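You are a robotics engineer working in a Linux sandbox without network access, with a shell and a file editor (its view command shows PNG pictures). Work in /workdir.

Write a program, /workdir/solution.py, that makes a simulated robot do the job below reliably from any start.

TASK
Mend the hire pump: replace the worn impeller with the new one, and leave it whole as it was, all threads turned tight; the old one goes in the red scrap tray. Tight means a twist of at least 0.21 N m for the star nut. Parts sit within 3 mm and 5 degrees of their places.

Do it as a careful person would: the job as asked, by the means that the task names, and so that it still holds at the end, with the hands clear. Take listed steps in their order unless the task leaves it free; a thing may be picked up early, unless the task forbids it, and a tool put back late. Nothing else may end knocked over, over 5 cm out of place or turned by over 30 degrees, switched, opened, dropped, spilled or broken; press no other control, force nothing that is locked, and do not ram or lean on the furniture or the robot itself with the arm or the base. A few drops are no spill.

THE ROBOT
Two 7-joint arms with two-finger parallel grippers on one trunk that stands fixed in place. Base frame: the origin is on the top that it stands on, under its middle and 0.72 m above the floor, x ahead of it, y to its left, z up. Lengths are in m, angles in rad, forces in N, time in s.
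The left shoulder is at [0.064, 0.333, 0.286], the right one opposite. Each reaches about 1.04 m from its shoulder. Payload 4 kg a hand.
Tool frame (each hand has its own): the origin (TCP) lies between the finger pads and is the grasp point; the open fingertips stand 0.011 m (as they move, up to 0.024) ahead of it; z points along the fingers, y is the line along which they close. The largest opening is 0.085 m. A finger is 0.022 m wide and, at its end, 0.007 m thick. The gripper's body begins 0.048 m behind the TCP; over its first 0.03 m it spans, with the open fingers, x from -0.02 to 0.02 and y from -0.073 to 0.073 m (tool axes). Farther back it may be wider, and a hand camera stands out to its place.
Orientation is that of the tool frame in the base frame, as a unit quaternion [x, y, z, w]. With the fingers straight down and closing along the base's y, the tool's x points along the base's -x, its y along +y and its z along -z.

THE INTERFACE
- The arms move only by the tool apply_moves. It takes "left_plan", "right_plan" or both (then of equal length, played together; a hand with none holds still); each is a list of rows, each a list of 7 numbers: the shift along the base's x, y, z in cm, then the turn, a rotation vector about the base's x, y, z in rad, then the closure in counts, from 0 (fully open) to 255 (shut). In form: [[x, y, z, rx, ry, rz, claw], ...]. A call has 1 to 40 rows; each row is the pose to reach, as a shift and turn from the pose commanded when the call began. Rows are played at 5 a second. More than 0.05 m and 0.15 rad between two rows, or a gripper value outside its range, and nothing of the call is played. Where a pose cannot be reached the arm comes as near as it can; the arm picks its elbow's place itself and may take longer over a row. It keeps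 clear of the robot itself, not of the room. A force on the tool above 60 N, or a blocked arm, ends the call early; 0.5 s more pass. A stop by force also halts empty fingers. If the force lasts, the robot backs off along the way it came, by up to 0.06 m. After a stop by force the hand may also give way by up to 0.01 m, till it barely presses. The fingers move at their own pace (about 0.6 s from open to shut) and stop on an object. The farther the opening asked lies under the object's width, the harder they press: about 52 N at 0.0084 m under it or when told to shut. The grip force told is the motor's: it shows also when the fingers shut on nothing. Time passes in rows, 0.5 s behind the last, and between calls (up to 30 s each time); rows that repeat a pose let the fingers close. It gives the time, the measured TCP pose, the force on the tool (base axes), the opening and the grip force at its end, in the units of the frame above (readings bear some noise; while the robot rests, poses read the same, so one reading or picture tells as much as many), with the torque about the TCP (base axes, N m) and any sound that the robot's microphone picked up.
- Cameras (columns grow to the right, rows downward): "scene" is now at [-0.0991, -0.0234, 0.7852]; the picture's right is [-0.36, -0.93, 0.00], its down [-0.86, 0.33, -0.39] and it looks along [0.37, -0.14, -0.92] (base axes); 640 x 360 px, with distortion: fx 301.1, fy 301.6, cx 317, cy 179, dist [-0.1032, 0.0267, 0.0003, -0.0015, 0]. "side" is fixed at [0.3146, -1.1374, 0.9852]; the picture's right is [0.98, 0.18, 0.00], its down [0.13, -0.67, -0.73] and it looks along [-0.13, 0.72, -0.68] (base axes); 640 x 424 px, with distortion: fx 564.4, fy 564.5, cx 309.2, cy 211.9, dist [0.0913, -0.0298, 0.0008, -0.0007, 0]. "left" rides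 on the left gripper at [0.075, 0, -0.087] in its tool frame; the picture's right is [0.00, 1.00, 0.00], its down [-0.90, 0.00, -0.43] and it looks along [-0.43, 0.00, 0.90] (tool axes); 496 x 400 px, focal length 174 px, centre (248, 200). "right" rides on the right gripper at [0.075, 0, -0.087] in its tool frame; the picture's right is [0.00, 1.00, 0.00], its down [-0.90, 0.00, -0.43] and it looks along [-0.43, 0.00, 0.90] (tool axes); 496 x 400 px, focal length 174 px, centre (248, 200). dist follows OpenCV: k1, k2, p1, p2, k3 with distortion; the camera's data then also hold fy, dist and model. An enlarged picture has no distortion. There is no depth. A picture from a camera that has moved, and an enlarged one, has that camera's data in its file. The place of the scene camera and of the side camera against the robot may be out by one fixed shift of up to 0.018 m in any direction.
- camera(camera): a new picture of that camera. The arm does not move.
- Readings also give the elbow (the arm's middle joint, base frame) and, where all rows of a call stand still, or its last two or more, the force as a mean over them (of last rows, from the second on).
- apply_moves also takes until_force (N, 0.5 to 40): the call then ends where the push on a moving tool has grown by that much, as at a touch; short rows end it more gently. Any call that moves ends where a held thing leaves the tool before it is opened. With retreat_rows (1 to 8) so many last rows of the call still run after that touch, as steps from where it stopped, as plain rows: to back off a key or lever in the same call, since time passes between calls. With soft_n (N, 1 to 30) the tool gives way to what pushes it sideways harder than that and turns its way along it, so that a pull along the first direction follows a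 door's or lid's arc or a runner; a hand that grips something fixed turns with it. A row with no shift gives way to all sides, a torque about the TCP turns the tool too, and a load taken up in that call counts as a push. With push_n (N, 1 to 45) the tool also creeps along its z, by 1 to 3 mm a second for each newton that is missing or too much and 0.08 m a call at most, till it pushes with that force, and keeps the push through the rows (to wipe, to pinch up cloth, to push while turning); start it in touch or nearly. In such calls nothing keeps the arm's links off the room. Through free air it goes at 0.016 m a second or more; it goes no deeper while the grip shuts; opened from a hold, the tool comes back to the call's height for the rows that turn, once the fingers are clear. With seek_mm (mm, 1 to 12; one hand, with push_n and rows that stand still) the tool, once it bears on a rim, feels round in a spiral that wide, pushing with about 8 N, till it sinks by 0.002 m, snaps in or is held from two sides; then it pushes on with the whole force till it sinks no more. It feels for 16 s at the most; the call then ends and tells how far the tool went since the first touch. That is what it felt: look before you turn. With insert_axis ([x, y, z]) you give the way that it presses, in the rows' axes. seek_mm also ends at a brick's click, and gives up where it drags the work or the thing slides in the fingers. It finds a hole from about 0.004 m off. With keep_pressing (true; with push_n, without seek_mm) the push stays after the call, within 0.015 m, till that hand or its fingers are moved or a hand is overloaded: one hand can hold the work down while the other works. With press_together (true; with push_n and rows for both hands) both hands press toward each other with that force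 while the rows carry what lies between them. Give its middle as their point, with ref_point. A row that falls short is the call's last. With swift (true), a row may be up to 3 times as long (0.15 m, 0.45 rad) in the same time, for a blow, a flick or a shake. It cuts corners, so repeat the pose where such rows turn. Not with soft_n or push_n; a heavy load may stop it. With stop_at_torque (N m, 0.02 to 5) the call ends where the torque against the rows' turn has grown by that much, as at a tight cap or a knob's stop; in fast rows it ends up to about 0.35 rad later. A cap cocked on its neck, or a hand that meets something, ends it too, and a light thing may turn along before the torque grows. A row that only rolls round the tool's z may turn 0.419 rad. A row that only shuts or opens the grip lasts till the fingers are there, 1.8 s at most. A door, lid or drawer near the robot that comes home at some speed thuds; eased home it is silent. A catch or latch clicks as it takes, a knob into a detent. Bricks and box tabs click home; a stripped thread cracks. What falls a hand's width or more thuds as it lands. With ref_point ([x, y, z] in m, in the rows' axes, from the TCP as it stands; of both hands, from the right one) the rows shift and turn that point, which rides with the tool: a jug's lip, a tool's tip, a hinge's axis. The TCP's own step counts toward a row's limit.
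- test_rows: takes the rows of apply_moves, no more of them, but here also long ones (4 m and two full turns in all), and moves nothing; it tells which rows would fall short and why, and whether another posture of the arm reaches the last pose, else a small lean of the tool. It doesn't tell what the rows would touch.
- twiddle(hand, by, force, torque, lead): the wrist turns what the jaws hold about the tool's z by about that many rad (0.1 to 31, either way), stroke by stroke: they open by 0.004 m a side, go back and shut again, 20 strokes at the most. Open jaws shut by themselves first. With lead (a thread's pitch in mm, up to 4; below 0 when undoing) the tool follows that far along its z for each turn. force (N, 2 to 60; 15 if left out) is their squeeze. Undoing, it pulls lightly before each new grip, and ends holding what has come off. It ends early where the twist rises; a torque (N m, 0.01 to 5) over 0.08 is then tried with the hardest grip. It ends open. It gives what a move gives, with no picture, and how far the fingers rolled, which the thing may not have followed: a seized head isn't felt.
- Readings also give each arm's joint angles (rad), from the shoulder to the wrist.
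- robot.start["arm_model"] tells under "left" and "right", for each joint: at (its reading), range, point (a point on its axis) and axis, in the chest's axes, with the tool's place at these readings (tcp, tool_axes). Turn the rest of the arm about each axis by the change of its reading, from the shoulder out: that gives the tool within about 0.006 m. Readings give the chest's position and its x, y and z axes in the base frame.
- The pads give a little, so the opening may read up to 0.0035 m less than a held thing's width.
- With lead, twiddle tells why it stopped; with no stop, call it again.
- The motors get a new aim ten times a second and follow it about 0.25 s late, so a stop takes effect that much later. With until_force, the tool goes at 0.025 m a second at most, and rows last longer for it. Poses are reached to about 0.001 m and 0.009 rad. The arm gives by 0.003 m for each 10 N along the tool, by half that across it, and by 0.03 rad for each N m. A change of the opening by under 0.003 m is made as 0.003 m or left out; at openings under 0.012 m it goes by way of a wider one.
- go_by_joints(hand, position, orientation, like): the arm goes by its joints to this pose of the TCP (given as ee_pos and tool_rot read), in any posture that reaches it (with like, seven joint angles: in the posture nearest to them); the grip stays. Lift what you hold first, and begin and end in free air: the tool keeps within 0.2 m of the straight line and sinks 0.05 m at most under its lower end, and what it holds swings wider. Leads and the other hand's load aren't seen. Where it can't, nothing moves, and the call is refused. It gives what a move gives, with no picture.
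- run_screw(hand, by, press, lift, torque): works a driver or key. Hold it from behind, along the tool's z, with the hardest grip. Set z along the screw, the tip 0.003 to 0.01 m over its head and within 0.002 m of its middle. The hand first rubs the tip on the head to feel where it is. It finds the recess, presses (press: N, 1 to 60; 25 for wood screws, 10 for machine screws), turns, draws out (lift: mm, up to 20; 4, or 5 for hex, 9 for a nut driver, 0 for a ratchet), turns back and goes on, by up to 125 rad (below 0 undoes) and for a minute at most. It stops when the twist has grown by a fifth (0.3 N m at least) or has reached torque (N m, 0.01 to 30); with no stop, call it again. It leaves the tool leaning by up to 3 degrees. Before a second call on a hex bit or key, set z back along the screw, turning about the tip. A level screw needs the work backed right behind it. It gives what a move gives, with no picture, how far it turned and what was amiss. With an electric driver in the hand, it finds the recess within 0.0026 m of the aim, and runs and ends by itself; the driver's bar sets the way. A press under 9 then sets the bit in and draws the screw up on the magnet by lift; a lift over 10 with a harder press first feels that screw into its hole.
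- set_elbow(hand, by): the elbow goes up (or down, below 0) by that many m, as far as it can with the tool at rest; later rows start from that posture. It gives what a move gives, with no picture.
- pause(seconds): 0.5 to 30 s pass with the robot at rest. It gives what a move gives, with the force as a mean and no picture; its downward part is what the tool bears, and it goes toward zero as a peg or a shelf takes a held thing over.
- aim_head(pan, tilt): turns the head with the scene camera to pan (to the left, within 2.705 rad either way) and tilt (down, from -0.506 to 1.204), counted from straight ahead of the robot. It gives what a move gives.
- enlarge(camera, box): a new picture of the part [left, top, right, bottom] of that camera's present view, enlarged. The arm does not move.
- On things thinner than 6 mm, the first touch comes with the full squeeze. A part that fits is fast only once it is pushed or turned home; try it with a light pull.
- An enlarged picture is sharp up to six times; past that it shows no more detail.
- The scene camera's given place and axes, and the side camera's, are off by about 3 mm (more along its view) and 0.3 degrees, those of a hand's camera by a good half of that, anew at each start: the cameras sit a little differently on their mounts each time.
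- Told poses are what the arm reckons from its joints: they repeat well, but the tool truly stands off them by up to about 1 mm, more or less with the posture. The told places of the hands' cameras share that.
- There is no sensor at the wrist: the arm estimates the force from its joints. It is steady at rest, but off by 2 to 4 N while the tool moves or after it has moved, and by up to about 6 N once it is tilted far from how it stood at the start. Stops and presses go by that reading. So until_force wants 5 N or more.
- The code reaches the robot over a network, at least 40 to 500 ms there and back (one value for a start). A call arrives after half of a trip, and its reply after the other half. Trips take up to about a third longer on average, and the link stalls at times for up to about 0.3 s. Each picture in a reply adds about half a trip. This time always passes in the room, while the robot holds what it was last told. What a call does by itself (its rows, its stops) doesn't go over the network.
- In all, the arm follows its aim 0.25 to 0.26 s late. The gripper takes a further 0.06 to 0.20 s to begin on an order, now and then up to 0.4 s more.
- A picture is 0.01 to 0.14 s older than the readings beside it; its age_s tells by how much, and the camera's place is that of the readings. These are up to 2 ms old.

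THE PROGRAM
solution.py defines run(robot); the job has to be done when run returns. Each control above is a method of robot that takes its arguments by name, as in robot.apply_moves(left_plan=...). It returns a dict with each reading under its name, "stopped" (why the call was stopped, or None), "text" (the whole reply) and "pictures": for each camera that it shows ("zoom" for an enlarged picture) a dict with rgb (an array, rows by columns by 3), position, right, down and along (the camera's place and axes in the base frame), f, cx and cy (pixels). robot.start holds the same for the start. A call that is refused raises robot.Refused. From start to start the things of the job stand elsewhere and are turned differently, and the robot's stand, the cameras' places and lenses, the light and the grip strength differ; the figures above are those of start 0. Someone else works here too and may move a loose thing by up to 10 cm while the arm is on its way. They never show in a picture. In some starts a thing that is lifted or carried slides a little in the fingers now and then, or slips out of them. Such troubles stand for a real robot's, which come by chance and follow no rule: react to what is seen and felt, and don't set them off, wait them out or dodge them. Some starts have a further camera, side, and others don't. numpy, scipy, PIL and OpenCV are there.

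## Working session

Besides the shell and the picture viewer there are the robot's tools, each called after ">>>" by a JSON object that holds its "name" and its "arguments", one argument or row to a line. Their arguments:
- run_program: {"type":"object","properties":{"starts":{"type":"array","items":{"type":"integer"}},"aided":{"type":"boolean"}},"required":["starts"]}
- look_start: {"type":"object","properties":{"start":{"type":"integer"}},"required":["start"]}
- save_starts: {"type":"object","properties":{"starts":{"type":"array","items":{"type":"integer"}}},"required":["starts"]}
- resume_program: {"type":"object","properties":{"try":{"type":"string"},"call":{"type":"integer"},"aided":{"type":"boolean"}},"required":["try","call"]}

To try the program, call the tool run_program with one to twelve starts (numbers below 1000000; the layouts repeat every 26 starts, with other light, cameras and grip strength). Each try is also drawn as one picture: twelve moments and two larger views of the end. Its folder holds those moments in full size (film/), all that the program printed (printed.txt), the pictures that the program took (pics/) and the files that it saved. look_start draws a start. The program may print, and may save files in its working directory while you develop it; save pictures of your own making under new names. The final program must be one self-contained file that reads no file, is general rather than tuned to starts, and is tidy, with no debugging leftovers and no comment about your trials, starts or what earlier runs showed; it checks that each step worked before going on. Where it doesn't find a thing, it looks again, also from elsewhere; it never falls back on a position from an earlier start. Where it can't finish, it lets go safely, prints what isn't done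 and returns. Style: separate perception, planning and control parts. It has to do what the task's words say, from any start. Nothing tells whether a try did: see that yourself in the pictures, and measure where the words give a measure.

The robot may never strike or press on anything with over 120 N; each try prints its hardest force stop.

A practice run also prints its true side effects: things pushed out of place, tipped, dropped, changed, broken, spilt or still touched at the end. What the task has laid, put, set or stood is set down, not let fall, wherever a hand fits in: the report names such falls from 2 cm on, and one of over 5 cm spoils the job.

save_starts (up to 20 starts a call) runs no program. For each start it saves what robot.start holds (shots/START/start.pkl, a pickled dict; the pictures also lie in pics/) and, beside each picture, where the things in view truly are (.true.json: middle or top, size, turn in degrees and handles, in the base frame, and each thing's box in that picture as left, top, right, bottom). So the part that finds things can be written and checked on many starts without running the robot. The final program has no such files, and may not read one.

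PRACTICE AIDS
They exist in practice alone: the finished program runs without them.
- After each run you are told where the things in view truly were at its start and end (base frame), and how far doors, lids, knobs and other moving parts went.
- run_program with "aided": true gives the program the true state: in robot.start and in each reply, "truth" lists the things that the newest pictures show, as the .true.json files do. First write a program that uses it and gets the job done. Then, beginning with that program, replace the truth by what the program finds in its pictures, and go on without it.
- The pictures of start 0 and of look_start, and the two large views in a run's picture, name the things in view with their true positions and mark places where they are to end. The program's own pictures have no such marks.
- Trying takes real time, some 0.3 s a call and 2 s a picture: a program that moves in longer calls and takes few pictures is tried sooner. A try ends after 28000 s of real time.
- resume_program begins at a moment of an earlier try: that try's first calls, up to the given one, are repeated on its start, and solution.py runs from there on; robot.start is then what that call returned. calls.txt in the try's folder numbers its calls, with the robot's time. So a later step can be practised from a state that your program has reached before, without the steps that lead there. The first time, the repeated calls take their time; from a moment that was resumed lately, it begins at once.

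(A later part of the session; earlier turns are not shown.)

```bash
cd /workdir && cat src/c_planning.py
```

```text
# ================================================================== planning

HOVER = 0.06
FULL_OPENING = 0.0853
YAWS = np.arange(12) * np.pi / 6
LEANS = (0.0, -0.1, 0.1, -0.2, 0.2, -0.3, 0.3, -0.45, 0.45, 0.6)
LEAN_RANGE = (-1.1, 0.63)
NUT_TUMBLES = ((0.55, 0.018), (-1.02, 0.019), (np.pi / 2, 0.0175), (-np.pi / 2, 0.0175),  # lean, height of the pads
               (2.12, 0.008), (-2.59, 0.0095), (np.pi, 0.013))


class Setback(Exception):
    """A step did not work out; it may be tried again."""


class NoWay(Setback):
    """No plan was found for the next move."""


def heading(tool):
    """The compass direction of the tool's x axis, on which its camera sits."""
    return Pose(R=tool.R @ FINGERS_DOWN).yaw + np.pi


def lean_of(tool):
    return np.arctan2(-tool.R[..., 2, 0], -tool.R[..., 2, 2])


def tool_pose(place, direction, lean=0.0):
    """Fingers down at a place, the camera toward a direction, the wrist leaning toward the camera."""
    return Pose(place, turn((direction + np.pi) * UP) @ FINGERS_DOWN @ turn((0, -lean, 0)))


def grips(kind, at_pump=True):
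    """The tool's poses in a part's frame in which it can hold the part.

    At the pump a nut is held upright, and a part with ears so that the camera sees both of them.
    """
    holds = [(lean, kind.grip_height - 0.017 + 0.011 * abs(np.sin(lean))) for lean in LEANS]
    if kind is NUT:
        holds = holds[:1] if at_pump else holds + list(NUT_TUMBLES)
    directions = (np.pi / 2,) if not kind.has_ears else (np.pi / 2, -np.pi / 2) if at_pump else YAWS
    return [tool_pose((0, 0, z), direction, lean) @ Pose((0, 0, -0.017)) for (lean, z), direction in product(holds, directions)]


def hand_spheres(opening, kind=None, grip=None):
    """The fingers, gripper, camera, wrist and any held part as spheres (x, y, z, radius) in the tool frame."""
    half = opening / 2
    side = [(0, half + 0.002, 0.012, 0.01), (0, half + 0.007, -0.012, 0.013), (0, half + 0.014, -0.04, 0.018),
            (0, 0.05, -0.07, 0.022), (0.08, 0.02, -0.1, 0.028)]
    middle = [(0, 0, -0.1, 0.04), (0, 0, -0.15, 0.046), (0, 0, -0.22, 0.052), (0, 0, -0.3, 0.06)]
    held = [(*point, 0) for point in grip.inverse().apply(kind.shape.points[::9])] if kind else []
    return np.array([(x, sign * y, z, radius) for x, y, z, radius in side for sign in (1, -1)] + middle + held)


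def crowding(room):
    """The cost of having only so much room."""
    return np.where(room > 0.005, 0.02 / np.clip(room, 0.005, 0.05), np.inf)


class Reach:
    """Where one arm can hold its tool, and how it gets from pose to pose."""
    UPPER_ARM, FOREARM, HAND, NEAREST, FARTHEST = 0.4208, 0.3145, 0.3095, 0.255, 0.722
    BEND_LIMIT, ROLL_LIMIT, SWING_OUT, SWING_IN = 2.0, 2.75, 2.6, 1.65

    def __init__(self, shoulder):
        self.shoulder, self.side = np.array(shoulder, float), np.sign(shoulder[1])

    def wrist(self, tool):
        return tool.p - self.HAND * tool.R[..., 2]

    def swing(self, point):
        return np.arctan2(point[..., 1] - self.shoulder[1], point[..., 0] - self.shoulder[0])

    def place(self, swing, radial, z):
        return np.array([*(self.shoulder[:2] + radial * np.array([np.cos(swing), np.sin(swing)])), z])

    def roll(self, tool):
        """The tool's turn about the vertical from where its camera points away from the arm's base."""
        return wrap(heading(tool) - self.swing(self.wrist(tool)))

    def bend(self, tool):
        """The angle between forearm and tool, with the elbow up."""
        span = self.wrist(tool) - self.shoulder
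        length, along = np.linalg.norm(span, axis=-1, keepdims=True), unit(span)
        cosine = np.clip((length ** 2 + self.FOREARM ** 2 - self.UPPER_ARM ** 2) / (2 * length * self.FOREARM), -1, 1)
        forearm = cosine * along - np.sqrt(1 - cosine ** 2) * unit(UP - along * along[..., 2:])
        return np.arccos(np.clip((forearm * tool.R[..., 2]).sum(-1), -1, 1))

    def slack(self, tool):
        """How far a pose is from the arm's limits, in m; angles count by a lever."""
        wrist = self.wrist(tool)
        span, radial = (np.linalg.norm((wrist - self.shoulder)[..., :axes], axis=-1) for axes in (3, 2))
        outward = self.swing(wrist) * self.side
        return np.min([span - self.NEAREST, self.FARTHEST - span, radial - 0.2, 0.15 * (self.BEND_LIMIT - self.bend(tool)),
                       0.1 * (self.ROLL_LIMIT - abs(self.roll(tool))), 0.1 * (self.SWING_OUT - outward),
                       0.3 * (self.SWING_IN + outward)], 0)

    def strain(self, points):
        """How far the worst of some points lies outside the ring in which the arm works easily."""
        return max(abs(np.linalg.norm((points - self.shoulder)[:, :2], axis=1) - 0.455).max() - 0.2, 0)

    def carried(self, tool, place):
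        """The tool at another place, with the wrist left as it is."""
        return Pose(place, turn((self.swing(place) - self.swing(tool.p)) * UP) @ tool.R)

    def leg(self, start, goal, stride, step):
        """Poses from start to goal: straight, but bent round the base, and never winding the wrist past its end."""
        spin = (self.swing(self.wrist(goal)) - self.swing(self.wrist(start))) + (self.roll(goal) - self.roll(start))
        tip = turn_vector(turn(-spin * UP) @ goal.R @ start.R.T)
        share = np.linspace(0, 1, 101)
        turns = turn(np.outer(share, spin * UP)) @ turn(np.outer(share, tip)) @ start.R
        places = start.p + np.outer(share, goal.p - start.p)
        outward = (places - self.HAND * turns[:, :, 2] - self.shoulder)[:, :2]
        radial = np.linalg.norm(outward, axis=1)
        least = np.minimum(radial[0] + share * (radial[-1] - radial[0]), 0.28)
        places[:, :2] += unit(outward) * np.maximum(least - radial, 0)[:, None]
        cost = np.maximum(np.linalg.norm(np.diff(places, axis=0), axis=1) / stride,
                          np.hypot(spin, np.linalg.norm(tip)) / 100 / step)
        cost = np.concatenate([[0], np.cumsum(cost + 1e-9)])
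        marks = np.interp(np.linspace(0, cost[-1], int(np.ceil(cost[-1])) + 1)[1:], cost, share)
        return Pose(np.transpose([np.interp(marks, share, column) for column in places.T]),
                    turn(np.outer(marks, spin * UP)) @ turn(np.outer(marks, tip)) @ start.R)

    def route(self, corners, stride, step=0.135):
        """Poses through some corners, the first left out, at most a stride and a step of turn apart."""
        return [pose for start, goal in zip(corners, corners[1:]) for pose in self.leg(start, goal, stride, step)]


@dataclass(eq=False)
class Part:
    """One of the pump's parts: where it was last known to be, and its place in the pump."""
    kind: Kind
    pose: Pose
    home: Pose
    where: str  # "pump", "loose", "hand" or "lost"
    shunned: list = field(default_factory=list)  # spots on the bench that did not serve for it


class Site:
    """What is known to stand where."""
    MAST_FOOT = Block(Pose((0.02, 0, 0)), (0.025, 0), 0.05, 0.12)
    MAST = [Rod((0.0, 0, 0.1), (-0.13, 0, 0.75), 0.04), Rod((-0.12, -0.04, 0.78), (-0.12, 0.04, 0.78), 0.07)]

    def __init__(self, shoulders):
        self.robot = [self.MAST_FOOT] + [Block(Pose((x, y, 0)), (0, 0), 0.05, z + 0.05) for x, y, z in shoulders]
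        self.idle_arm, self.parts = [], []
        self.pump = self.tray = self.bench = None

    def blocks(self, but=()):
        blocks = self.robot + (pump_blocks(self.pump) if self.pump else []) + (tray_blocks(self.tray) if self.tray else [])
        standing = [part for part in self.parts if part not in but and part.where != "hand"]
        return blocks + [block for part in standing for block in part.kind.blocks(part.pose)]

    def distance(self, points, but=()):
        """How far each point is from everything that stands on the bench."""
        distances = [obstacle.distance(points) for obstacle in self.blocks(but) + self.MAST + self.idle_arm]
        return np.min(distances + [self.bench.distance(points) if self.bench else points[..., 2] - Bench.HIGH[2]], 0)

    def clearance(self, tools, spheres, but=(), bench_top=True):
        """For each pose of the tool, how far the spheres on it keep from everything."""
        points = tools.apply(spheres[:, :3])
        return (np.minimum(self.distance(points, but), points[..., 2] if bench_top else np.inf) - spheres[:, 3]).min(-1)

    def room(self, points, but=()):
        """How far the bench is free round each point."""
        return np.min([self.bench.room_at(points)] + [block.gap(points) for block in self.blocks(but)], 0)

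    def could_be(self, part, place):
        """Whether a place is one that a part may have come to, and not taken by its like."""
        taken = any(other is not part and other.kind is part.kind and other.where != "lost" and apart(other.pose, Pose(place)) < 0.025
                    for other in self.parts)
        return not taken and self.bench.room_at(place[None])[0] > -0.03 and all(block.distance(place) > 0 for block in self.robot)

    def note(self, part, pose):
        """Takes down where a part has been found."""
        twist = wrap(pose.yaw - part.home.yaw, np.pi) * part.kind.has_ears
        if pose.tilt < 0.12 and apart(pose, part.home) < 0.004 and abs(twist) < 0.08 and abs(pose.p[2] - part.home.p[2] - 0.003) < 0.006:
            part.where, part.pose = "pump", part.home.raised(max(pose.p[2] - part.home.p[2], 0) * (part.kind is NUT))
        elif pose.tilt < 0.08 and abs(pose.p[2]) < 0.003:
            part.where, part.pose = "loose", pose.levelled(0)
        else:
            upright_x = 0 if part.kind.has_ears else np.arctan2(-pose.R[2, 0], pose.R[2, 1])
            part.where, part.pose = "loose", pose @ Pose.level(0, 0, 0, upright_x)


@dataclass
class Spots:
    """Poses in which a part could be parked, with the circles that it would cover, their room and their cost."""
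    poses: Pose
    centres: np.ndarray
    radii: np.ndarray
    room: np.ndarray
    cost: np.ndarray

    def costs_beside(self, circles):
        gaps = [(np.linalg.norm(self.centres - centre, axis=-1) - self.radii - radius).min(-1) for centre, radius in circles]
        return self.cost + crowding(np.min([self.room] + gaps, 0))


class Planner:
    """Chooses grips, parking spots, viewpoints and paths for one arm."""
    RISES = list(product((0, 0.03, 0.06, 0.1, 0.14, 0.19, 0.25), repeat=2))

    def __init__(self, site, reach):
        self.site, self.reach = site, reach

    # ---- grips and spots

    def reach_costs(self, tools):
        """The cost for the arm of each pose of the tool; the fingers have to close about level."""
        slack, lean = np.minimum(self.reach.slack(tools), self.reach.slack(tools.raised(HOVER))), lean_of(tools)
        askew = abs(tools.R[:, 2, 1])
        costs = 0.4 * crowding(slack + 0.005) + 0.05 * abs(self.reach.roll(tools)) + abs(lean) + 3 * lean ** 2 + 3 * askew
        return np.where((askew < 0.25) & (lean > LEAN_RANGE[0]) & (lean < LEAN_RANGE[1]), costs, np.inf)

    def hold_costs(self, tools, part, costs):
        """Some costs of poses of the tool on a part, with the want of room for the hand added."""
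        feasible, costs = np.isfinite(costs), costs.copy()
        if feasible.any():
            tools = tools[feasible]
            spheres = hand_spheres(part.kind.grip_width + 0.02)[4 if tools.p[0, 2] > part.kind.seat else 0:]
            rooms = [self.site.clearance(tools.raised(rise), spheres, [part], bench_top=False) for rise in (0, HOVER)]
            costs[feasible] += 0.6 * crowding(np.minimum(*rooms))
        return costs

    def best_hold(self, part, grip, poses):
        """Of some poses of a part, the one that is easiest with a grip, and its cost. Round parts may be spun."""
        poses = Pose.stack(poses).spun([0] if part.kind.has_ears else np.arange(24) * np.pi / 12)
        costs = self.hold_costs(poses @ grip, part, self.reach_costs(poses @ grip))
        return poses[costs.argmin()], costs.min()

    def picks(self, part, targets):
        """The ways to take a part so that it can be put at one of the targets, best first: its pose, grip, target."""
        ways = []
        for grip in grips(part.kind, part.where == "pump" or part.home in targets):
            source, here = self.best_hold(part, grip, [part.pose])
            if np.isfinite(here):
                target, there = self.best_hold(part, grip, targets)
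                ways.append((here + there, source, grip, target))
        return [way[1:] for way in sorted(ways, key=lambda way: way[0]) if np.isfinite(way[0])]

    def spots(self, part, rest, holds):
        """Where on the bench a part could lie in a way of resting and be held by one of some grips, each with a cost."""
        site, (offsets, radii) = self.site, part.kind.footprint.T
        places = site.bench.points.reshape(-1, 3)[::2]
        places = places[(site.room(places, [part]) > radii[0] + 0.005) & (np.linalg.norm(places - site.pump.p, axis=1) < 0.6)]
        poses = Pose.every(places, YAWS)
        costs = np.array([cost + self.reach_costs(poses @ rest @ grip) for grip, cost in holds])
        tools = Pose.stack([poses @ rest @ grip for grip, _ in holds])[costs.argmin(0), np.arange(len(poses.p))]
        cost = self.hold_costs(tools, part, costs.min(0))
        cost += 1.5 * np.linalg.norm(poses.p - site.pump.p, axis=1) + 10 * site.bench.hurdle(site.pump.p, poses.p)
        cost += sum(3 * np.exp(-(np.linalg.norm(poses.p - spot.p, axis=1) / 0.06) ** 2) for spot in part.shunned)
        centres = poses.apply(np.outer(offsets, (1, 0, 0)))
        room = (site.room(centres, [part]) - radii).min(-1)
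        best = np.argsort((cost + crowding(room)).reshape(-1, len(YAWS)), axis=1)[:, :4 if part.kind.has_ears or rest.tilt else 1]
        best = (best + len(YAWS) * np.arange(len(places))[:, None]).ravel()
        best = best[np.isfinite(cost[best] + crowding(room[best]))]
        return Spots(poses[best] @ rest, centres[best], radii, room[best], cost[best])

    def pump_holds(self, part):
        return [(grip, self.best_hold(part, grip, [part.home])[1]) for grip in grips(part.kind)]

    def handy_spots(self, part, rest):
        """A choice of good spots from which this arm could take a part to the pump, or tumble it toward upright."""
        holds = self.pump_holds(part)
        if rest.tilt:
            tumbles = [grip for grip in grips(part.kind, False) if abs(abs(lean_of(grip)) - rest.tilt + np.pi / 4) < 0.25]
            holds = [(Pose.level(0, 0, 0, spin) @ grip, 0.0) for grip, spin in product(tumbles, (0, np.pi))]
        spots = self.spots(part, rest, holds)
        order = np.argsort(spots.costs_beside([]))
        return [spots.poses[index] for index in order[:len(order) // 2 + 1:len(order) // 150 + 1]]

    def parking(self, parts, grip):
        """A spot on the bench for each part, such that all of them fit; a part in the hand has its grip."""
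        parts = sorted(parts, key=lambda part: -part.kind.shape.radius)
        options = [self.spots(part, Pose(), [(grip, 0.0)] if part.where == "hand" else self.pump_holds(part)) for part in parts]
        best, least = None, np.inf
        if all(len(spots.cost) for spots in options):
            order = np.argsort(options[0].costs_beside([]))
            for first in np.concatenate([order[:40], order[40::max(len(order) // 80, 1)]]):
                plan, circles, total = {}, [], 0.0
                for part, spots in zip(parts, options):
                    costs = spots.costs_beside(circles)
                    index = costs.argmin() if plan else first
                    plan[part], total = spots.poses[index], total + costs[index]
                    circles += zip(spots.centres[index], spots.radii)
                if total < least:
                    best, least = plan, total
        if best is None:
            raise NoWay("there is no room to put the parts down")
        return best

    def stroke(self, place, margin):
        """A wide, free and easy range of headings for the tool on a nut: the first and the last."""
        rolls = np.linspace(-2.4, 2.4, 49)
        tools = Pose.stack([tool_pose(place, self.reach.swing(place) + roll) for roll in rolls])
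        free = self.site.clearance(tools, hand_spheres(0.042)[6:]) > margin
        runs, _ = ndimage.label(free)
        easiest = sorted(rolls[free & (runs == np.bincount(runs, free).argmax())], key=abs)[:37]
        if len(easiest) < 8:
            raise NoWay("there is no room to turn the nut")
        return self.reach.swing(place) + np.array([min(easiest), max(easiest)])

    # ---- places to look from

    def stance_costs(self, tools):
        return 0.4 * crowding(self.reach.slack(tools)) + crowding(self.site.clearance(tools, hand_spheres(FULL_OPENING)) - 0.015)

    def viewpoint(self, place, roll=0.0):
        """A free pose near a place from which the camera looks down, rolled about as asked."""
        shifts = [(x, y, z) for x, y in product(np.arange(-3, 4) * 0.07, repeat=2) for z in (0, 0.05, 0.1)]
        tools = Pose.every(place + shifts, YAWS) @ tool_pose((0, 0, 0), 0)
        costs = self.stance_costs(tools) + 0.3 * abs(self.reach.roll(tools) - roll) + 10 * np.linalg.norm(tools.p - place, axis=1)
        if not np.isfinite(costs.min()):
            raise NoWay("there is no place to look from")
        return tools[costs.argmin()]

    def tour(self):
        """Places high over the bench, round the pump, that the hand can get to or near."""
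        places = []
        for place in self.site.pump.apply(np.vstack([circle(0.27, 0.37, 8), (0, 0, 0.37)])):
            with suppress(NoWay):
                nearest = self.viewpoint(place).p
                if all(np.linalg.norm(nearest - other) > 0.12 for other in places):
                    places.append(nearest)
        return sorted(places, key=lambda place: -self.reach.swing(place) * self.reach.side)

    def lookouts(self, part, place, eye):
        """Poses from which the camera, at `eye` on the tool, sees a part at a place from side after side."""
        size = 1 + 4 * part.kind.shape.radius
        sights = [eye + scale * size * np.array([-0.015, aside, 0.17]) for scale, aside in product((1, 1.3, 1.7), (-0.15, 0, 0.15))]
        tools = Pose.stack([tool_pose(place, direction) @ Pose(-sight) for sight, direction in product(sights, YAWS)])
        rays = tools.apply(eye[None])[:, 0] - place
        hidden = (self.site.distance(place + np.linspace(0.2, 0.9, 15)[:, None, None] * rays, [part]) < 0.006).any(0)
        costs = self.stance_costs(tools) + 0.1 * abs(self.reach.roll(tools)) + 3 * np.linalg.norm(rays, axis=1) + 5 * hidden
        while costs.min() < 12:
            best = costs.argmin()
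            yield tools[best]
            costs = costs + 12 * np.exp(-(np.linalg.norm(unit(rays) - unit(rays[best]), axis=1) / 0.5) ** 2)

    def clear_above(self, tool):
        """The pose, raised as far as the open hand needs to be clear."""
        tools = Pose.stack([tool.raised(rise) for rise in np.arange(0, 0.1, 0.02)])
        return tools[np.minimum(self.site.clearance(tools, hand_spheres(FULL_OPENING)), 0.015).argmax()]

    # ---- paths

    def corners(self, start, goal, rises, hub):
        """A way up, across and down; the wrist rolls on the way or, with a hub, over that place."""
        corners = [start, start.raised(rises[0]), goal.raised(rises[1]), goal]
        if hub is not None:
            hub = np.array([*hub[:2], max(corners[1].p[2], corners[2].p[2])])
            corners[2:2] = self.reach.carried(start, hub), self.reach.carried(goal, hub)
        between = [corner for corner, after in zip(corners[1:], corners[2:]) if not (alike(corner, after) or alike(corner, start))]
        return [start, *between, goal]

    def hazard(self, corners, spheres, but):
        """The cost of passing close to things on a way; it is endless if the way is blocked or out of reach."""
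        route = Pose.stack([corners[0], *self.reach.route(corners, 0.02)])
        slack = self.reach.slack(route)
        if slack.min() < min(0, slack[0], slack[-1]) - 0.004:
            return np.inf
        room = self.site.clearance(route, spheres, but)
        return 0.15 * (np.maximum(1 - room / 0.03, 0) ** 2).sum() if room.min() > min(0.003, room[0] - 0.002) else np.inf

    def paths(self, start, goal, spheres, but=()):
        """Free ways from start to goal as lists of corners: the best of each sort, best first."""
        between = self.reach.place((self.reach.swing(start.p) + self.reach.swing(goal.p)) / 2, 0.45, 0)
        hubs = [None, start.p, goal.p, between] + ([self.site.pump.p] if self.site.pump else [])
        ways = [(sort, self.corners(start, goal, rises, hub)) for sort, hub in enumerate(hubs) for rises in self.RISES]
        queue = sorted((0.05 * len(corners) + np.linalg.norm(np.diff(Pose.stack(corners).p, axis=0), axis=1).sum(), index, False)
                       for index, (_, corners) in enumerate(ways))
        offered = set()
        while queue and np.isfinite(queue[0][0]):
            cost, index, weighed = heappop(queue)
            sort, corners = ways[index]
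            if sort not in offered and weighed:
                offered.add(sort)
                yield corners[1:]
            elif sort not in offered:
                heappush(queue, (cost + self.hazard(corners, spheres, but), index, True))
```

```bash
cd /workdir && cat src/d_control.py
```

```text
# =================================================================== control

class Rig:
    """The robot, with its latest readings and the sounds heard."""

    def __init__(self, robot):
        self.robot, self.readings, self.sounds = robot, robot.start, ""

    def call(self, control, **arguments):
        try:
            reply = getattr(self.robot, control)(**arguments)
        except self.robot.Refused as refusal:
            raise Setback(f"{control} was refused: {refusal}") from refusal
        if "left_ee_pos" in reply:
            self.readings = reply
        self.sounds += " ".join(line for line in reply["text"].splitlines() if line.startswith("heard"))
        return reply

    def look(self, pan):
        self.call("aim_head", pan=float(np.clip(pan, -2.7, 2.7)), tilt=1.2)
        return View(self.call("camera", camera="scene")["pictures"]["scene"])


class Slip(Setback):
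    """What was held has left the fingers."""


class Arm:
    """One arm with its gripper and camera. It keeps track of the pose last commanded, its aim."""

    def __init__(self, rig, name):
        self.rig, self.name = rig, name
        start = rig.readings
        base = start["arm_model"][name]["point"][0]
        self.reach = Reach(np.add(start["chest position"], (base[0], base[1], 0)))
        self.aim, self.aim_is_sure = self.tool, True
        self.asked_opening, self.held_width = FULL_OPENING, 0.0
        self.mount = self.tool.inverse() @ camera_pose(start["pictures"][name])
        self.lens = View(start["pictures"][name])
        self.correction = np.zeros(6)

    def reading(self, what):
        return self.rig.readings[f"{self.name}_{what}"]

    @property
    def tool(self):
        return Pose(self.reading("ee_pos"), Rotation.from_quat(self.reading("tool_rot")).as_matrix())

    @property
    def opening(self):
        return self.reading("width")

    @property
    def links(self):
        joints = self.reach.shoulder, self.reading("elbow"), self.reach.wrist(self.tool), self.tool.p
        return [Rod(start, end, radius) for start, end, radius in zip(joints, joints[1:], (0.055, 0.055, 0.09))]

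    def rows(self, poses):
        claw = int(round(255 * (1 - np.clip(self.asked_opening / FULL_OPENING, 0, 1))))
        rows, last = [], np.zeros(3)
        for pose in poses:
            vector = turn_vector(pose.R @ self.aim.R.T)
            last = min(vector, vector - 2 * np.pi * unit(vector), key=lambda way: np.linalg.norm(way - last))
            rows.append([*map(float, 100 * (pose.p - self.aim.p)), *map(float, last), claw])
        return {f"{self.name}_plan": rows}

    def can_reach(self, poses):
        """Whether the arm itself says that it can go through these poses."""
        rows = [row for start, goal in zip([self.aim, *poses], poses) for row in self.reach.route(start, goal, 0.15, 0.5)]
        return "fall short" not in self.rig.call("test_rows", **self.rows(rows[:40]))["text"]

    def play(self, poses, **options):
        """Runs the tool through poses. Returns why it was stopped, or None."""
        poses, stopped = list(poses), None
        while poses and not stopped:
            batch, poses = poses[:40], poses[40:]
            stopped = self.rig.call("apply_moves", **self.rows(batch), **options)["stopped"]
            self.aim = batch[-1]
            if stopped or "push_n" in options:
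                self.aim, self.aim_is_sure = self.tool, False
        if self.opening < self.held_width - 0.008:
            self.held_width = 0.0
            raise Slip("it slipped out of the fingers")
        return stopped

    def move(self, goal, stride=0.045):
        """Goes to a pose in free air, and brings the aim into line with where the tool is."""
        stopped = self.play(self.reach.route(self.aim, goal, stride))
        miss = np.concatenate([self.tool.p - self.aim.p, turn_vector(self.tool.R @ self.aim.R.T)])
        off, turned = np.linalg.norm(miss.reshape(2, 3), axis=1)
        sure = self.aim_is_sure and off < 0.003 and turned < 0.02
        self.aim, self.aim_is_sure = self.aim.nudged(miss * (0.3 if sure else 1.0)), True
        if stopped or off > 0.008 or turned > 0.06:
            raise Setback(stopped or "the arm fell short")

    def probe(self, z, force, stride=0.003):
        """Goes straight up or down toward a height until the force grows by so much; returns whether it did."""
        start, was_sure = self.aim, self.aim_is_sure
        rises = np.linspace(0, z - start.p[2], int(abs(z - start.p[2]) / stride) + 2)[1:]
        touched = bool(self.play([start.raised(rise) for rise in rises], until_force=force))
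        if touched:
            self.aim, self.aim_is_sure = start.raised(self.tool.p[2] - start.p[2]), was_sure
        return touched

    def seek(self, force, width):
        """Feels round under a downward push until the held part sinks."""
        self.play([self.aim] * 2, push_n=force, seek_mm=width, insert_axis=[0, 0, -1])

    def roll(self, angle, rise=0.0, axis=None, **options):
        """Turns the tool about the vertical through itself or through a point; returns the angle turned."""
        start, step = self.aim, 0.4 if axis is None else 0.14
        axis = start.p if axis is None else axis
        shares = np.linspace(0, 1, int(abs(angle) / step) + 2)[1:]
        self.play([start.turned_about(axis, share * angle).raised(share * rise) for share in shares], **options)
        return self.reach.roll(self.aim) - self.reach.roll(start)

    def open(self, opening):
        self.asked_opening, self.held_width = opening, 0.0
        self.play([self.aim])

    def grip(self, width):
        """Shuts the fingers on something of this width."""
        self.open(0.0)
        if abs(self.opening - width + 0.001) > 0.005:
            raise Slip("the fingers did not close on it")
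        self.held_width = self.opening

    def look(self, points=None):
        """A picture of the hand's camera, enlarged round some points if they are given."""
        if points is None:
            picture = self.rig.call("camera", camera=self.name)["pictures"][self.name]
        else:
            self.lens.camera = self.tool @ self.mount
            size = np.array(self.lens.rgb.shape[1::-1])
            pixels = self.lens.project(points)
            half = size / 2 * np.clip(((np.ptp(pixels, axis=0) + 45) / size).max(), 1 / 5, 1)
            middle = np.clip((pixels.min(0) + pixels.max(0)) / 2, half, size - half)
            box = [int(round(edge)) for edge in (*(middle - half), *(middle + half))]
            picture = self.rig.call("enlarge", camera=self.name, box=box)["pictures"]["zoom"]
        return View(picture, camera_pose(picture) @ self.mount.inverse(), self.opening, self.correction)


class Hand:
    """What one arm does with the pump's parts. Each skill checks its own outcome and raises a Setback if it failed."""
    PITCH, THREAD = 0.001, 0.006

    def __init__(self, arm, site):
        self.arm, self.site, self.planner = arm, site, Planner(site, arm.reach)
        self.part = self.grip = None  # the part in the fingers, and the tool's pose in that part's frame

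    # ---- getting about and looking

    def travel(self, goal, opening=None):
        spheres = hand_spheres(max(self.arm.opening, opening or 0))
        if self.part:
            rim = self.grip.inverse().apply(self.part.kind.shape.points[::7])
            spheres = np.vstack([spheres, np.column_stack([rim, np.zeros(len(rim))])])
        corners = self.planner.path(self.arm.aim, goal, spheres)
        if opening is not None:
            self.arm.asked_opening = opening
        for corner in corners:
            self.arm.move(corner, 0.03 if self.part else 0.045)

    def look_from(self, place, roll=0.0):
        self.travel(self.planner.viewpoint(place, roll), FULL_OPENING)
        return self.arm.look()

    def views_from(self, places):
        """A view from each of those places that the hand can get to, with the camera to either side in turn."""
        for index, place in enumerate(places):
            with suppress(NoWay):
                yield self.look_from(place, (-1) ** index)

    def sight(self, part, shift=0.012):
        """Whether a part shows close to where it should be; if so, its pose is brought up to date."""
        view = self.arm.look(part.pose.apply(part.kind.shape.points))
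        pose = measure(part.kind, [view], part.pose, (shift, shift, 0), np.pi if part.kind is NUT else 0.3)
        part.pose = pose or part.pose
        return pose is not None

    def find(self, part):
        """Searches the bench for a part, first near where it was."""
        rounds = [self.site.pump.apply((x, y, 0.34)) for x, y in ((0.25, 0), (-0.25, 0), (0, 0.2), (0.4, 0.2), (-0.4, 0.2))]
        for view in self.views_from([part.pose.levelled(0.2).p] * 2 + rounds):
            found = [pose for pose in locate(part.kind, view, view.tool.levelled(0).p, view.tool.p[2])
                     if not any(other.where == "bench" and other is not part and apart(other.pose, pose) < 0.02
                                for other in self.site.parts)]
            if found:
                pose = min(found, key=partial(apart, part.pose))
                part.pose, part.where = Pose.level(*pose.p, part.pose.yaw + wrap(pose.yaw - part.pose.yaw, np.pi)), "bench"
                return
        raise Setback(f"the {part.kind.name} is nowhere to be seen")

    # ---- taking and putting

    def choose(self, part, targets):
        """The best pick that the arm bears out: the part's pose, the grip and the target."""
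        for source, grip, target in self.planner.picks(part, targets)[:8]:
            here, there = source @ grip, target @ grip
            high = here.raised(max(HOVER, 0.2 - here.p[2]))
            if self.arm.can_reach([high, here, high, there.raised(HOVER), there]):
                return source, grip, target
        raise NoWay(f"the {part.kind.name} is out of reach")

    def take(self, part, targets):
        """Grips a part so that it can go to one of the targets, and lifts it. Returns that target."""
        for _ in range(4):
            if part.where == "lost":
                self.find(part)
            source, grip, target = self.choose(part, targets)
            self.travel((source @ grip).raised(HOVER), part.kind.grip_width + 0.022)
            if part.where != "pump" and not self.sight(part):
                part.where = "lost"
            elif apart(source, part.pose) < 0.01:
                break
        else:
            raise Setback(f"the {part.kind.name} does not stay where it was seen")
        source = part.pose if part.kind.has_ears else Pose(part.pose.p, source.R)
        self.arm.move((source @ grip).raised(0.03))
        if self.arm.probe((source @ grip).p[2], 10, 0.005):
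            raise Setback(f"the fingers met something over the {part.kind.name}")
        self.close_on(part, source)
        self.lift(0.012 + (part.kind.entry - part.pose.p[2] if part.where == "pump" else 0))
        return target

    def close_on(self, part, pose):
        self.part = part
        self.arm.grip(part.kind.grip_width)
        self.grip = pose.inverse() @ self.arm.aim

    def lift(self, by):
        self.part.where = "hand"
        self.arm.move(self.arm.aim.raised(by), 0.003)

    @property
    def held_pose(self):
        return self.arm.tool @ self.grip.inverse()

    def check_hold(self):
        """Measures how the part now lies in the fingers."""
        view = self.arm.look(self.held_pose.apply(self.part.kind.shape.points))
        pose = measure_held(self.part.kind, view, view.tool @ self.grip.inverse())
        if pose is not None:
            self.grip = pose.inverse() @ view.tool
        return pose is not None

    def bring_over(self, target, height):
        """Carries the part to a height over a pose, and lines it up with that pose as it lies in the fingers."""
        self.travel(target.raised(height) @ self.grip)
        self.check_hold()
        self.arm.move(target.raised(height) @ self.grip)

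    def settle(self, target):
        """Lowers the part until it bears; returns how high over the target it has stopped."""
        for force in (6, 8):
            self.arm.probe((target @ self.grip).p[2] - 0.006, force)
            if self.held_pose.p[2] - target.p[2] < 0.004:
                break
        return self.held_pose.p[2] - target.p[2]

    def release(self, where, z):
        part, self.part = self.part, None
        part.pose, part.where = self.held_pose.levelled(z), where
        self.arm.open(part.kind.grip_width + 0.014)
        self.arm.move(self.arm.aim.raised(HOVER), 0.015)
        return part

    def put_down(self, target, where="bench"):
        try:
            self.bring_over(target, 0.035)
            if self.settle(target) > 0.005:
                raise Setback("something is in the way")
        except Setback as setback:
            self.site.shunned += [] if isinstance(setback, Slip) else [Block(target, (0, 0), 0.02, 0)]
            raise
        part = self.release(where, target.p[2])
        if not self.sight(part):
            part.where = "lost"
            raise Setback(f"the {part.kind.name} is not where it was put")

    def recover(self, setback):
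        """Brings the hand back to free air and empty, with what it holds put down on the bench."""
        if self.part and isinstance(setback, Slip):
            if self.part.where == "hand":
                self.part.pose = self.held_pose
            self.part.where, self.part = "pump" if self.part.where == "pump" else "lost", None
        if self.part and self.part.where == "hand":
            self.arm.move(self.arm.aim.raised(0.03), 0.005)
            self.put_down(self.planner.parking([self.part], self.grip)[self.part])
        else:
            self.part = None
            self.arm.open(min(self.arm.opening + 0.014, FULL_OPENING))
            self.arm.move(self.arm.aim.raised(np.clip(0.25 - self.arm.aim.p[2], 0, HOVER)), 0.015)

    # ---- fitting

    def insert(self, target):
        """Lowers the held part over its studs or shaft until it rests at the target."""
        kind = self.part.kind
        for _ in range(3):
            self.bring_over(target, kind.entry - target.p[2] + 0.012)
            if self.settle(target) > 0.0045:
                self.arm.seek(8, 4)
            pose = self.held_pose
            if pose.p[2] - target.p[2] < 0.0045 and apart(pose, target) < 0.005:
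                return
            self.arm.move(self.arm.aim.raised(kind.entry + 0.012 - pose.p[2]), 0.005)
        raise Setback(f"the {kind.name} does not go on")

    def check_seat(self, part):
        """Looks whether a part that was let go lies in its place."""
        part.pose = Pose(part.home.p, part.pose.R)
        twist = self.sight(part, 0.008) and wrap(part.pose.yaw - part.home.yaw, np.pi) * part.kind.has_ears
        if twist is False or abs(twist) > 0.05 or apart(part.pose, part.home) > 0.0025:
            raise Setback(f"the {part.kind.name} does not sit in its place")
        part.pose = part.home

    def press_home(self, part):
        """Presses on a part's middle with shut fingers until it snaps in."""
        top = part.home.raised(part.kind.shape.height + 0.024 - part.kind.grip_height)
        upright, _ = next(grips(part.kind))
        tool = self.planner.best_hold(part, upright, [top])[0] @ upright
        self.travel(tool.raised(0.03))
        self.arm.open(0.0)
        self.arm.probe(tool.p[2] - 0.006, 8)
        start, self.arm.rig.sounds = self.arm.aim, ""
        while "snap" not in self.arm.rig.sounds and self.arm.reading("force")[2] < 48 and start.p[2] - self.arm.aim.p[2] < 0.03:
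            if self.arm.play([self.arm.aim.raised(-0.002)]):
                break
        self.arm.play([start])
        self.arm.move(start.raised(0.03))
        if "snap" not in self.arm.rig.sounds:
            raise Setback(f"the {part.kind.name} did not snap home")

    # ---- the star nuts

    def nut_tool(self, nut, direction):
        return tool_pose((*nut.home.p[:2], nut.pose.p[2] + NUT.grip_height), direction)

    def free_stroke(self, nut):
        """The headings between which the hand can turn a nut, in the order that undoes it."""
        for margin in (0.015, 0.03, 0.045):
            ends = self.planner.stroke(nut.home.p + NUT.grip_height * UP, margin)
            tools = [self.nut_tool(nut, direction) for direction in np.linspace(*ends, 5)]
            if self.arm.can_reach([tools[0].raised(HOVER), *tools]):
                return ends
        raise NoWay("the arm cannot turn the nut")

    def regrip(self, nut, direction):
        """Takes a new hold on a nut that sits on its stud."""
        tool = self.nut_tool(nut, direction)
        if apart(self.arm.aim, tool) > 0.006 or self.arm.aim.p[2] > tool.p[2] + 0.01:
            self.travel(tool.raised(HOVER), 0.044)
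            self.arm.move(tool.raised(0.025))
            if self.arm.probe(tool.p[2], 10, 0.005):
                raise Setback("the fingers met something over the nut")
        else:
            self.arm.open(0.044)
            self.arm.roll(self.arm.reach.roll(tool) - self.arm.reach.roll(self.arm.aim))
            self.arm.move(tool)
        self.close_on(nut, Pose.level(*nut.home.p[:2], nut.pose.p[2], direction - np.pi / 2))

    def wind(self, nut, direction, **options):
        """Turns the gripped nut until the hand has a heading, following the thread."""
        angle = wrap(direction - self.arm.reach.swing(nut.home.p)) - self.arm.reach.roll(self.arm.aim)
        rise = np.clip(nut.pose.p[2] + self.PITCH * angle / (2 * np.pi), NUT.seat, NUT.seat + self.THREAD) - nut.pose.p[2]
        turned = self.arm.roll(angle, rise, **options)
        nut.pose = nut.pose.raised(rise * turned / angle)
        return abs(turned)

    def comes_off(self):
        """Pulls lightly on the gripped nut; if it stays, the hand goes back."""
        start = self.arm.aim
        self.arm.probe(start.p[2] + 0.006, 8, 0.001)
        if self.arm.tool.p[2] - start.p[2] > 0.004:
            return True
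        self.arm.play([start])
        return False

    def unscrew(self, nut):
        """Undoes a nut and lifts it off its stud."""
        first, last = self.free_stroke(nut)
        turned = 0.0
        while turned < 12 * 2 * np.pi:
            self.regrip(nut, first)
            turned += self.wind(nut, last)
            if nut.pose.p[2] > NUT.seat + self.THREAD / 2 and self.comes_off():
                return self.lift(NUT.entry + 0.012 - self.held_pose.p[2])
        raise Setback("the nut does not come off")

    def start_nut(self, nut):
        """Takes a loose nut, sets it on its stud and turns it until the thread holds it."""
        last, first = self.free_stroke(nut)
        self.take(nut, [nut.home])
        target = Pose.level(*nut.home.p[:2], NUT.seat + self.THREAD, first - np.pi / 2)
        for _ in range(3):
            self.insert(target)
            nut.pose = target
            self.wind(nut, last, axis=nut.home.p)
            if not self.comes_off():
                nut.where = "pump"
                return
            self.lift(NUT.entry + 0.012 - self.held_pose.p[2])
        raise Setback("the nut does not catch its thread")

    def nip(self, nut, first, last):
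        """Turns the gripped nut on in small steps; returns whether it has become tight.

        The wrist reads a twist only roughly, so the nut counts as tight when that reading is far above the
        0.21 N m asked, or when its lobes have twice forced the fingers apart, which takes twice as much.
        """
        idle, narrowest, lobes = self.arm.reading("moment")[2], self.arm.opening, 0
        for direction in np.arange(first, last, -0.09)[1:]:
            self.wind(nut, direction)
            narrowest = min(narrowest, self.arm.opening)
            if self.arm.opening - narrowest > 0.0006:
                narrowest, lobes = self.arm.opening, lobes + 1
            if lobes == 2 or self.arm.reading("moment")[2] - idle > 0.9:
                return True
        return False

    def tighten(self, nut):
        """Runs a nut down its stud, briskly until it nears its seat, and nips it tight."""
        last, first = self.free_stroke(nut)
        seated = False
        for _ in range(int(9 * 2 * np.pi / (first - last))):
            self.regrip(nut, first)
            if not seated and nut.pose.p[2] > NUT.seat + self.PITCH * (first - last) / (2 * np.pi):
                seated = self.wind(nut, last, stop_at_torque=0.4) < first - last - 0.1 and nut.pose.p[2] < NUT.seat + self.PITCH
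            elif self.nip(nut, first, last):
                self.release("pump", NUT.seat)
                return
        self.unscrew(nut)
        raise Setback("the nut does not run down and get tight")
```

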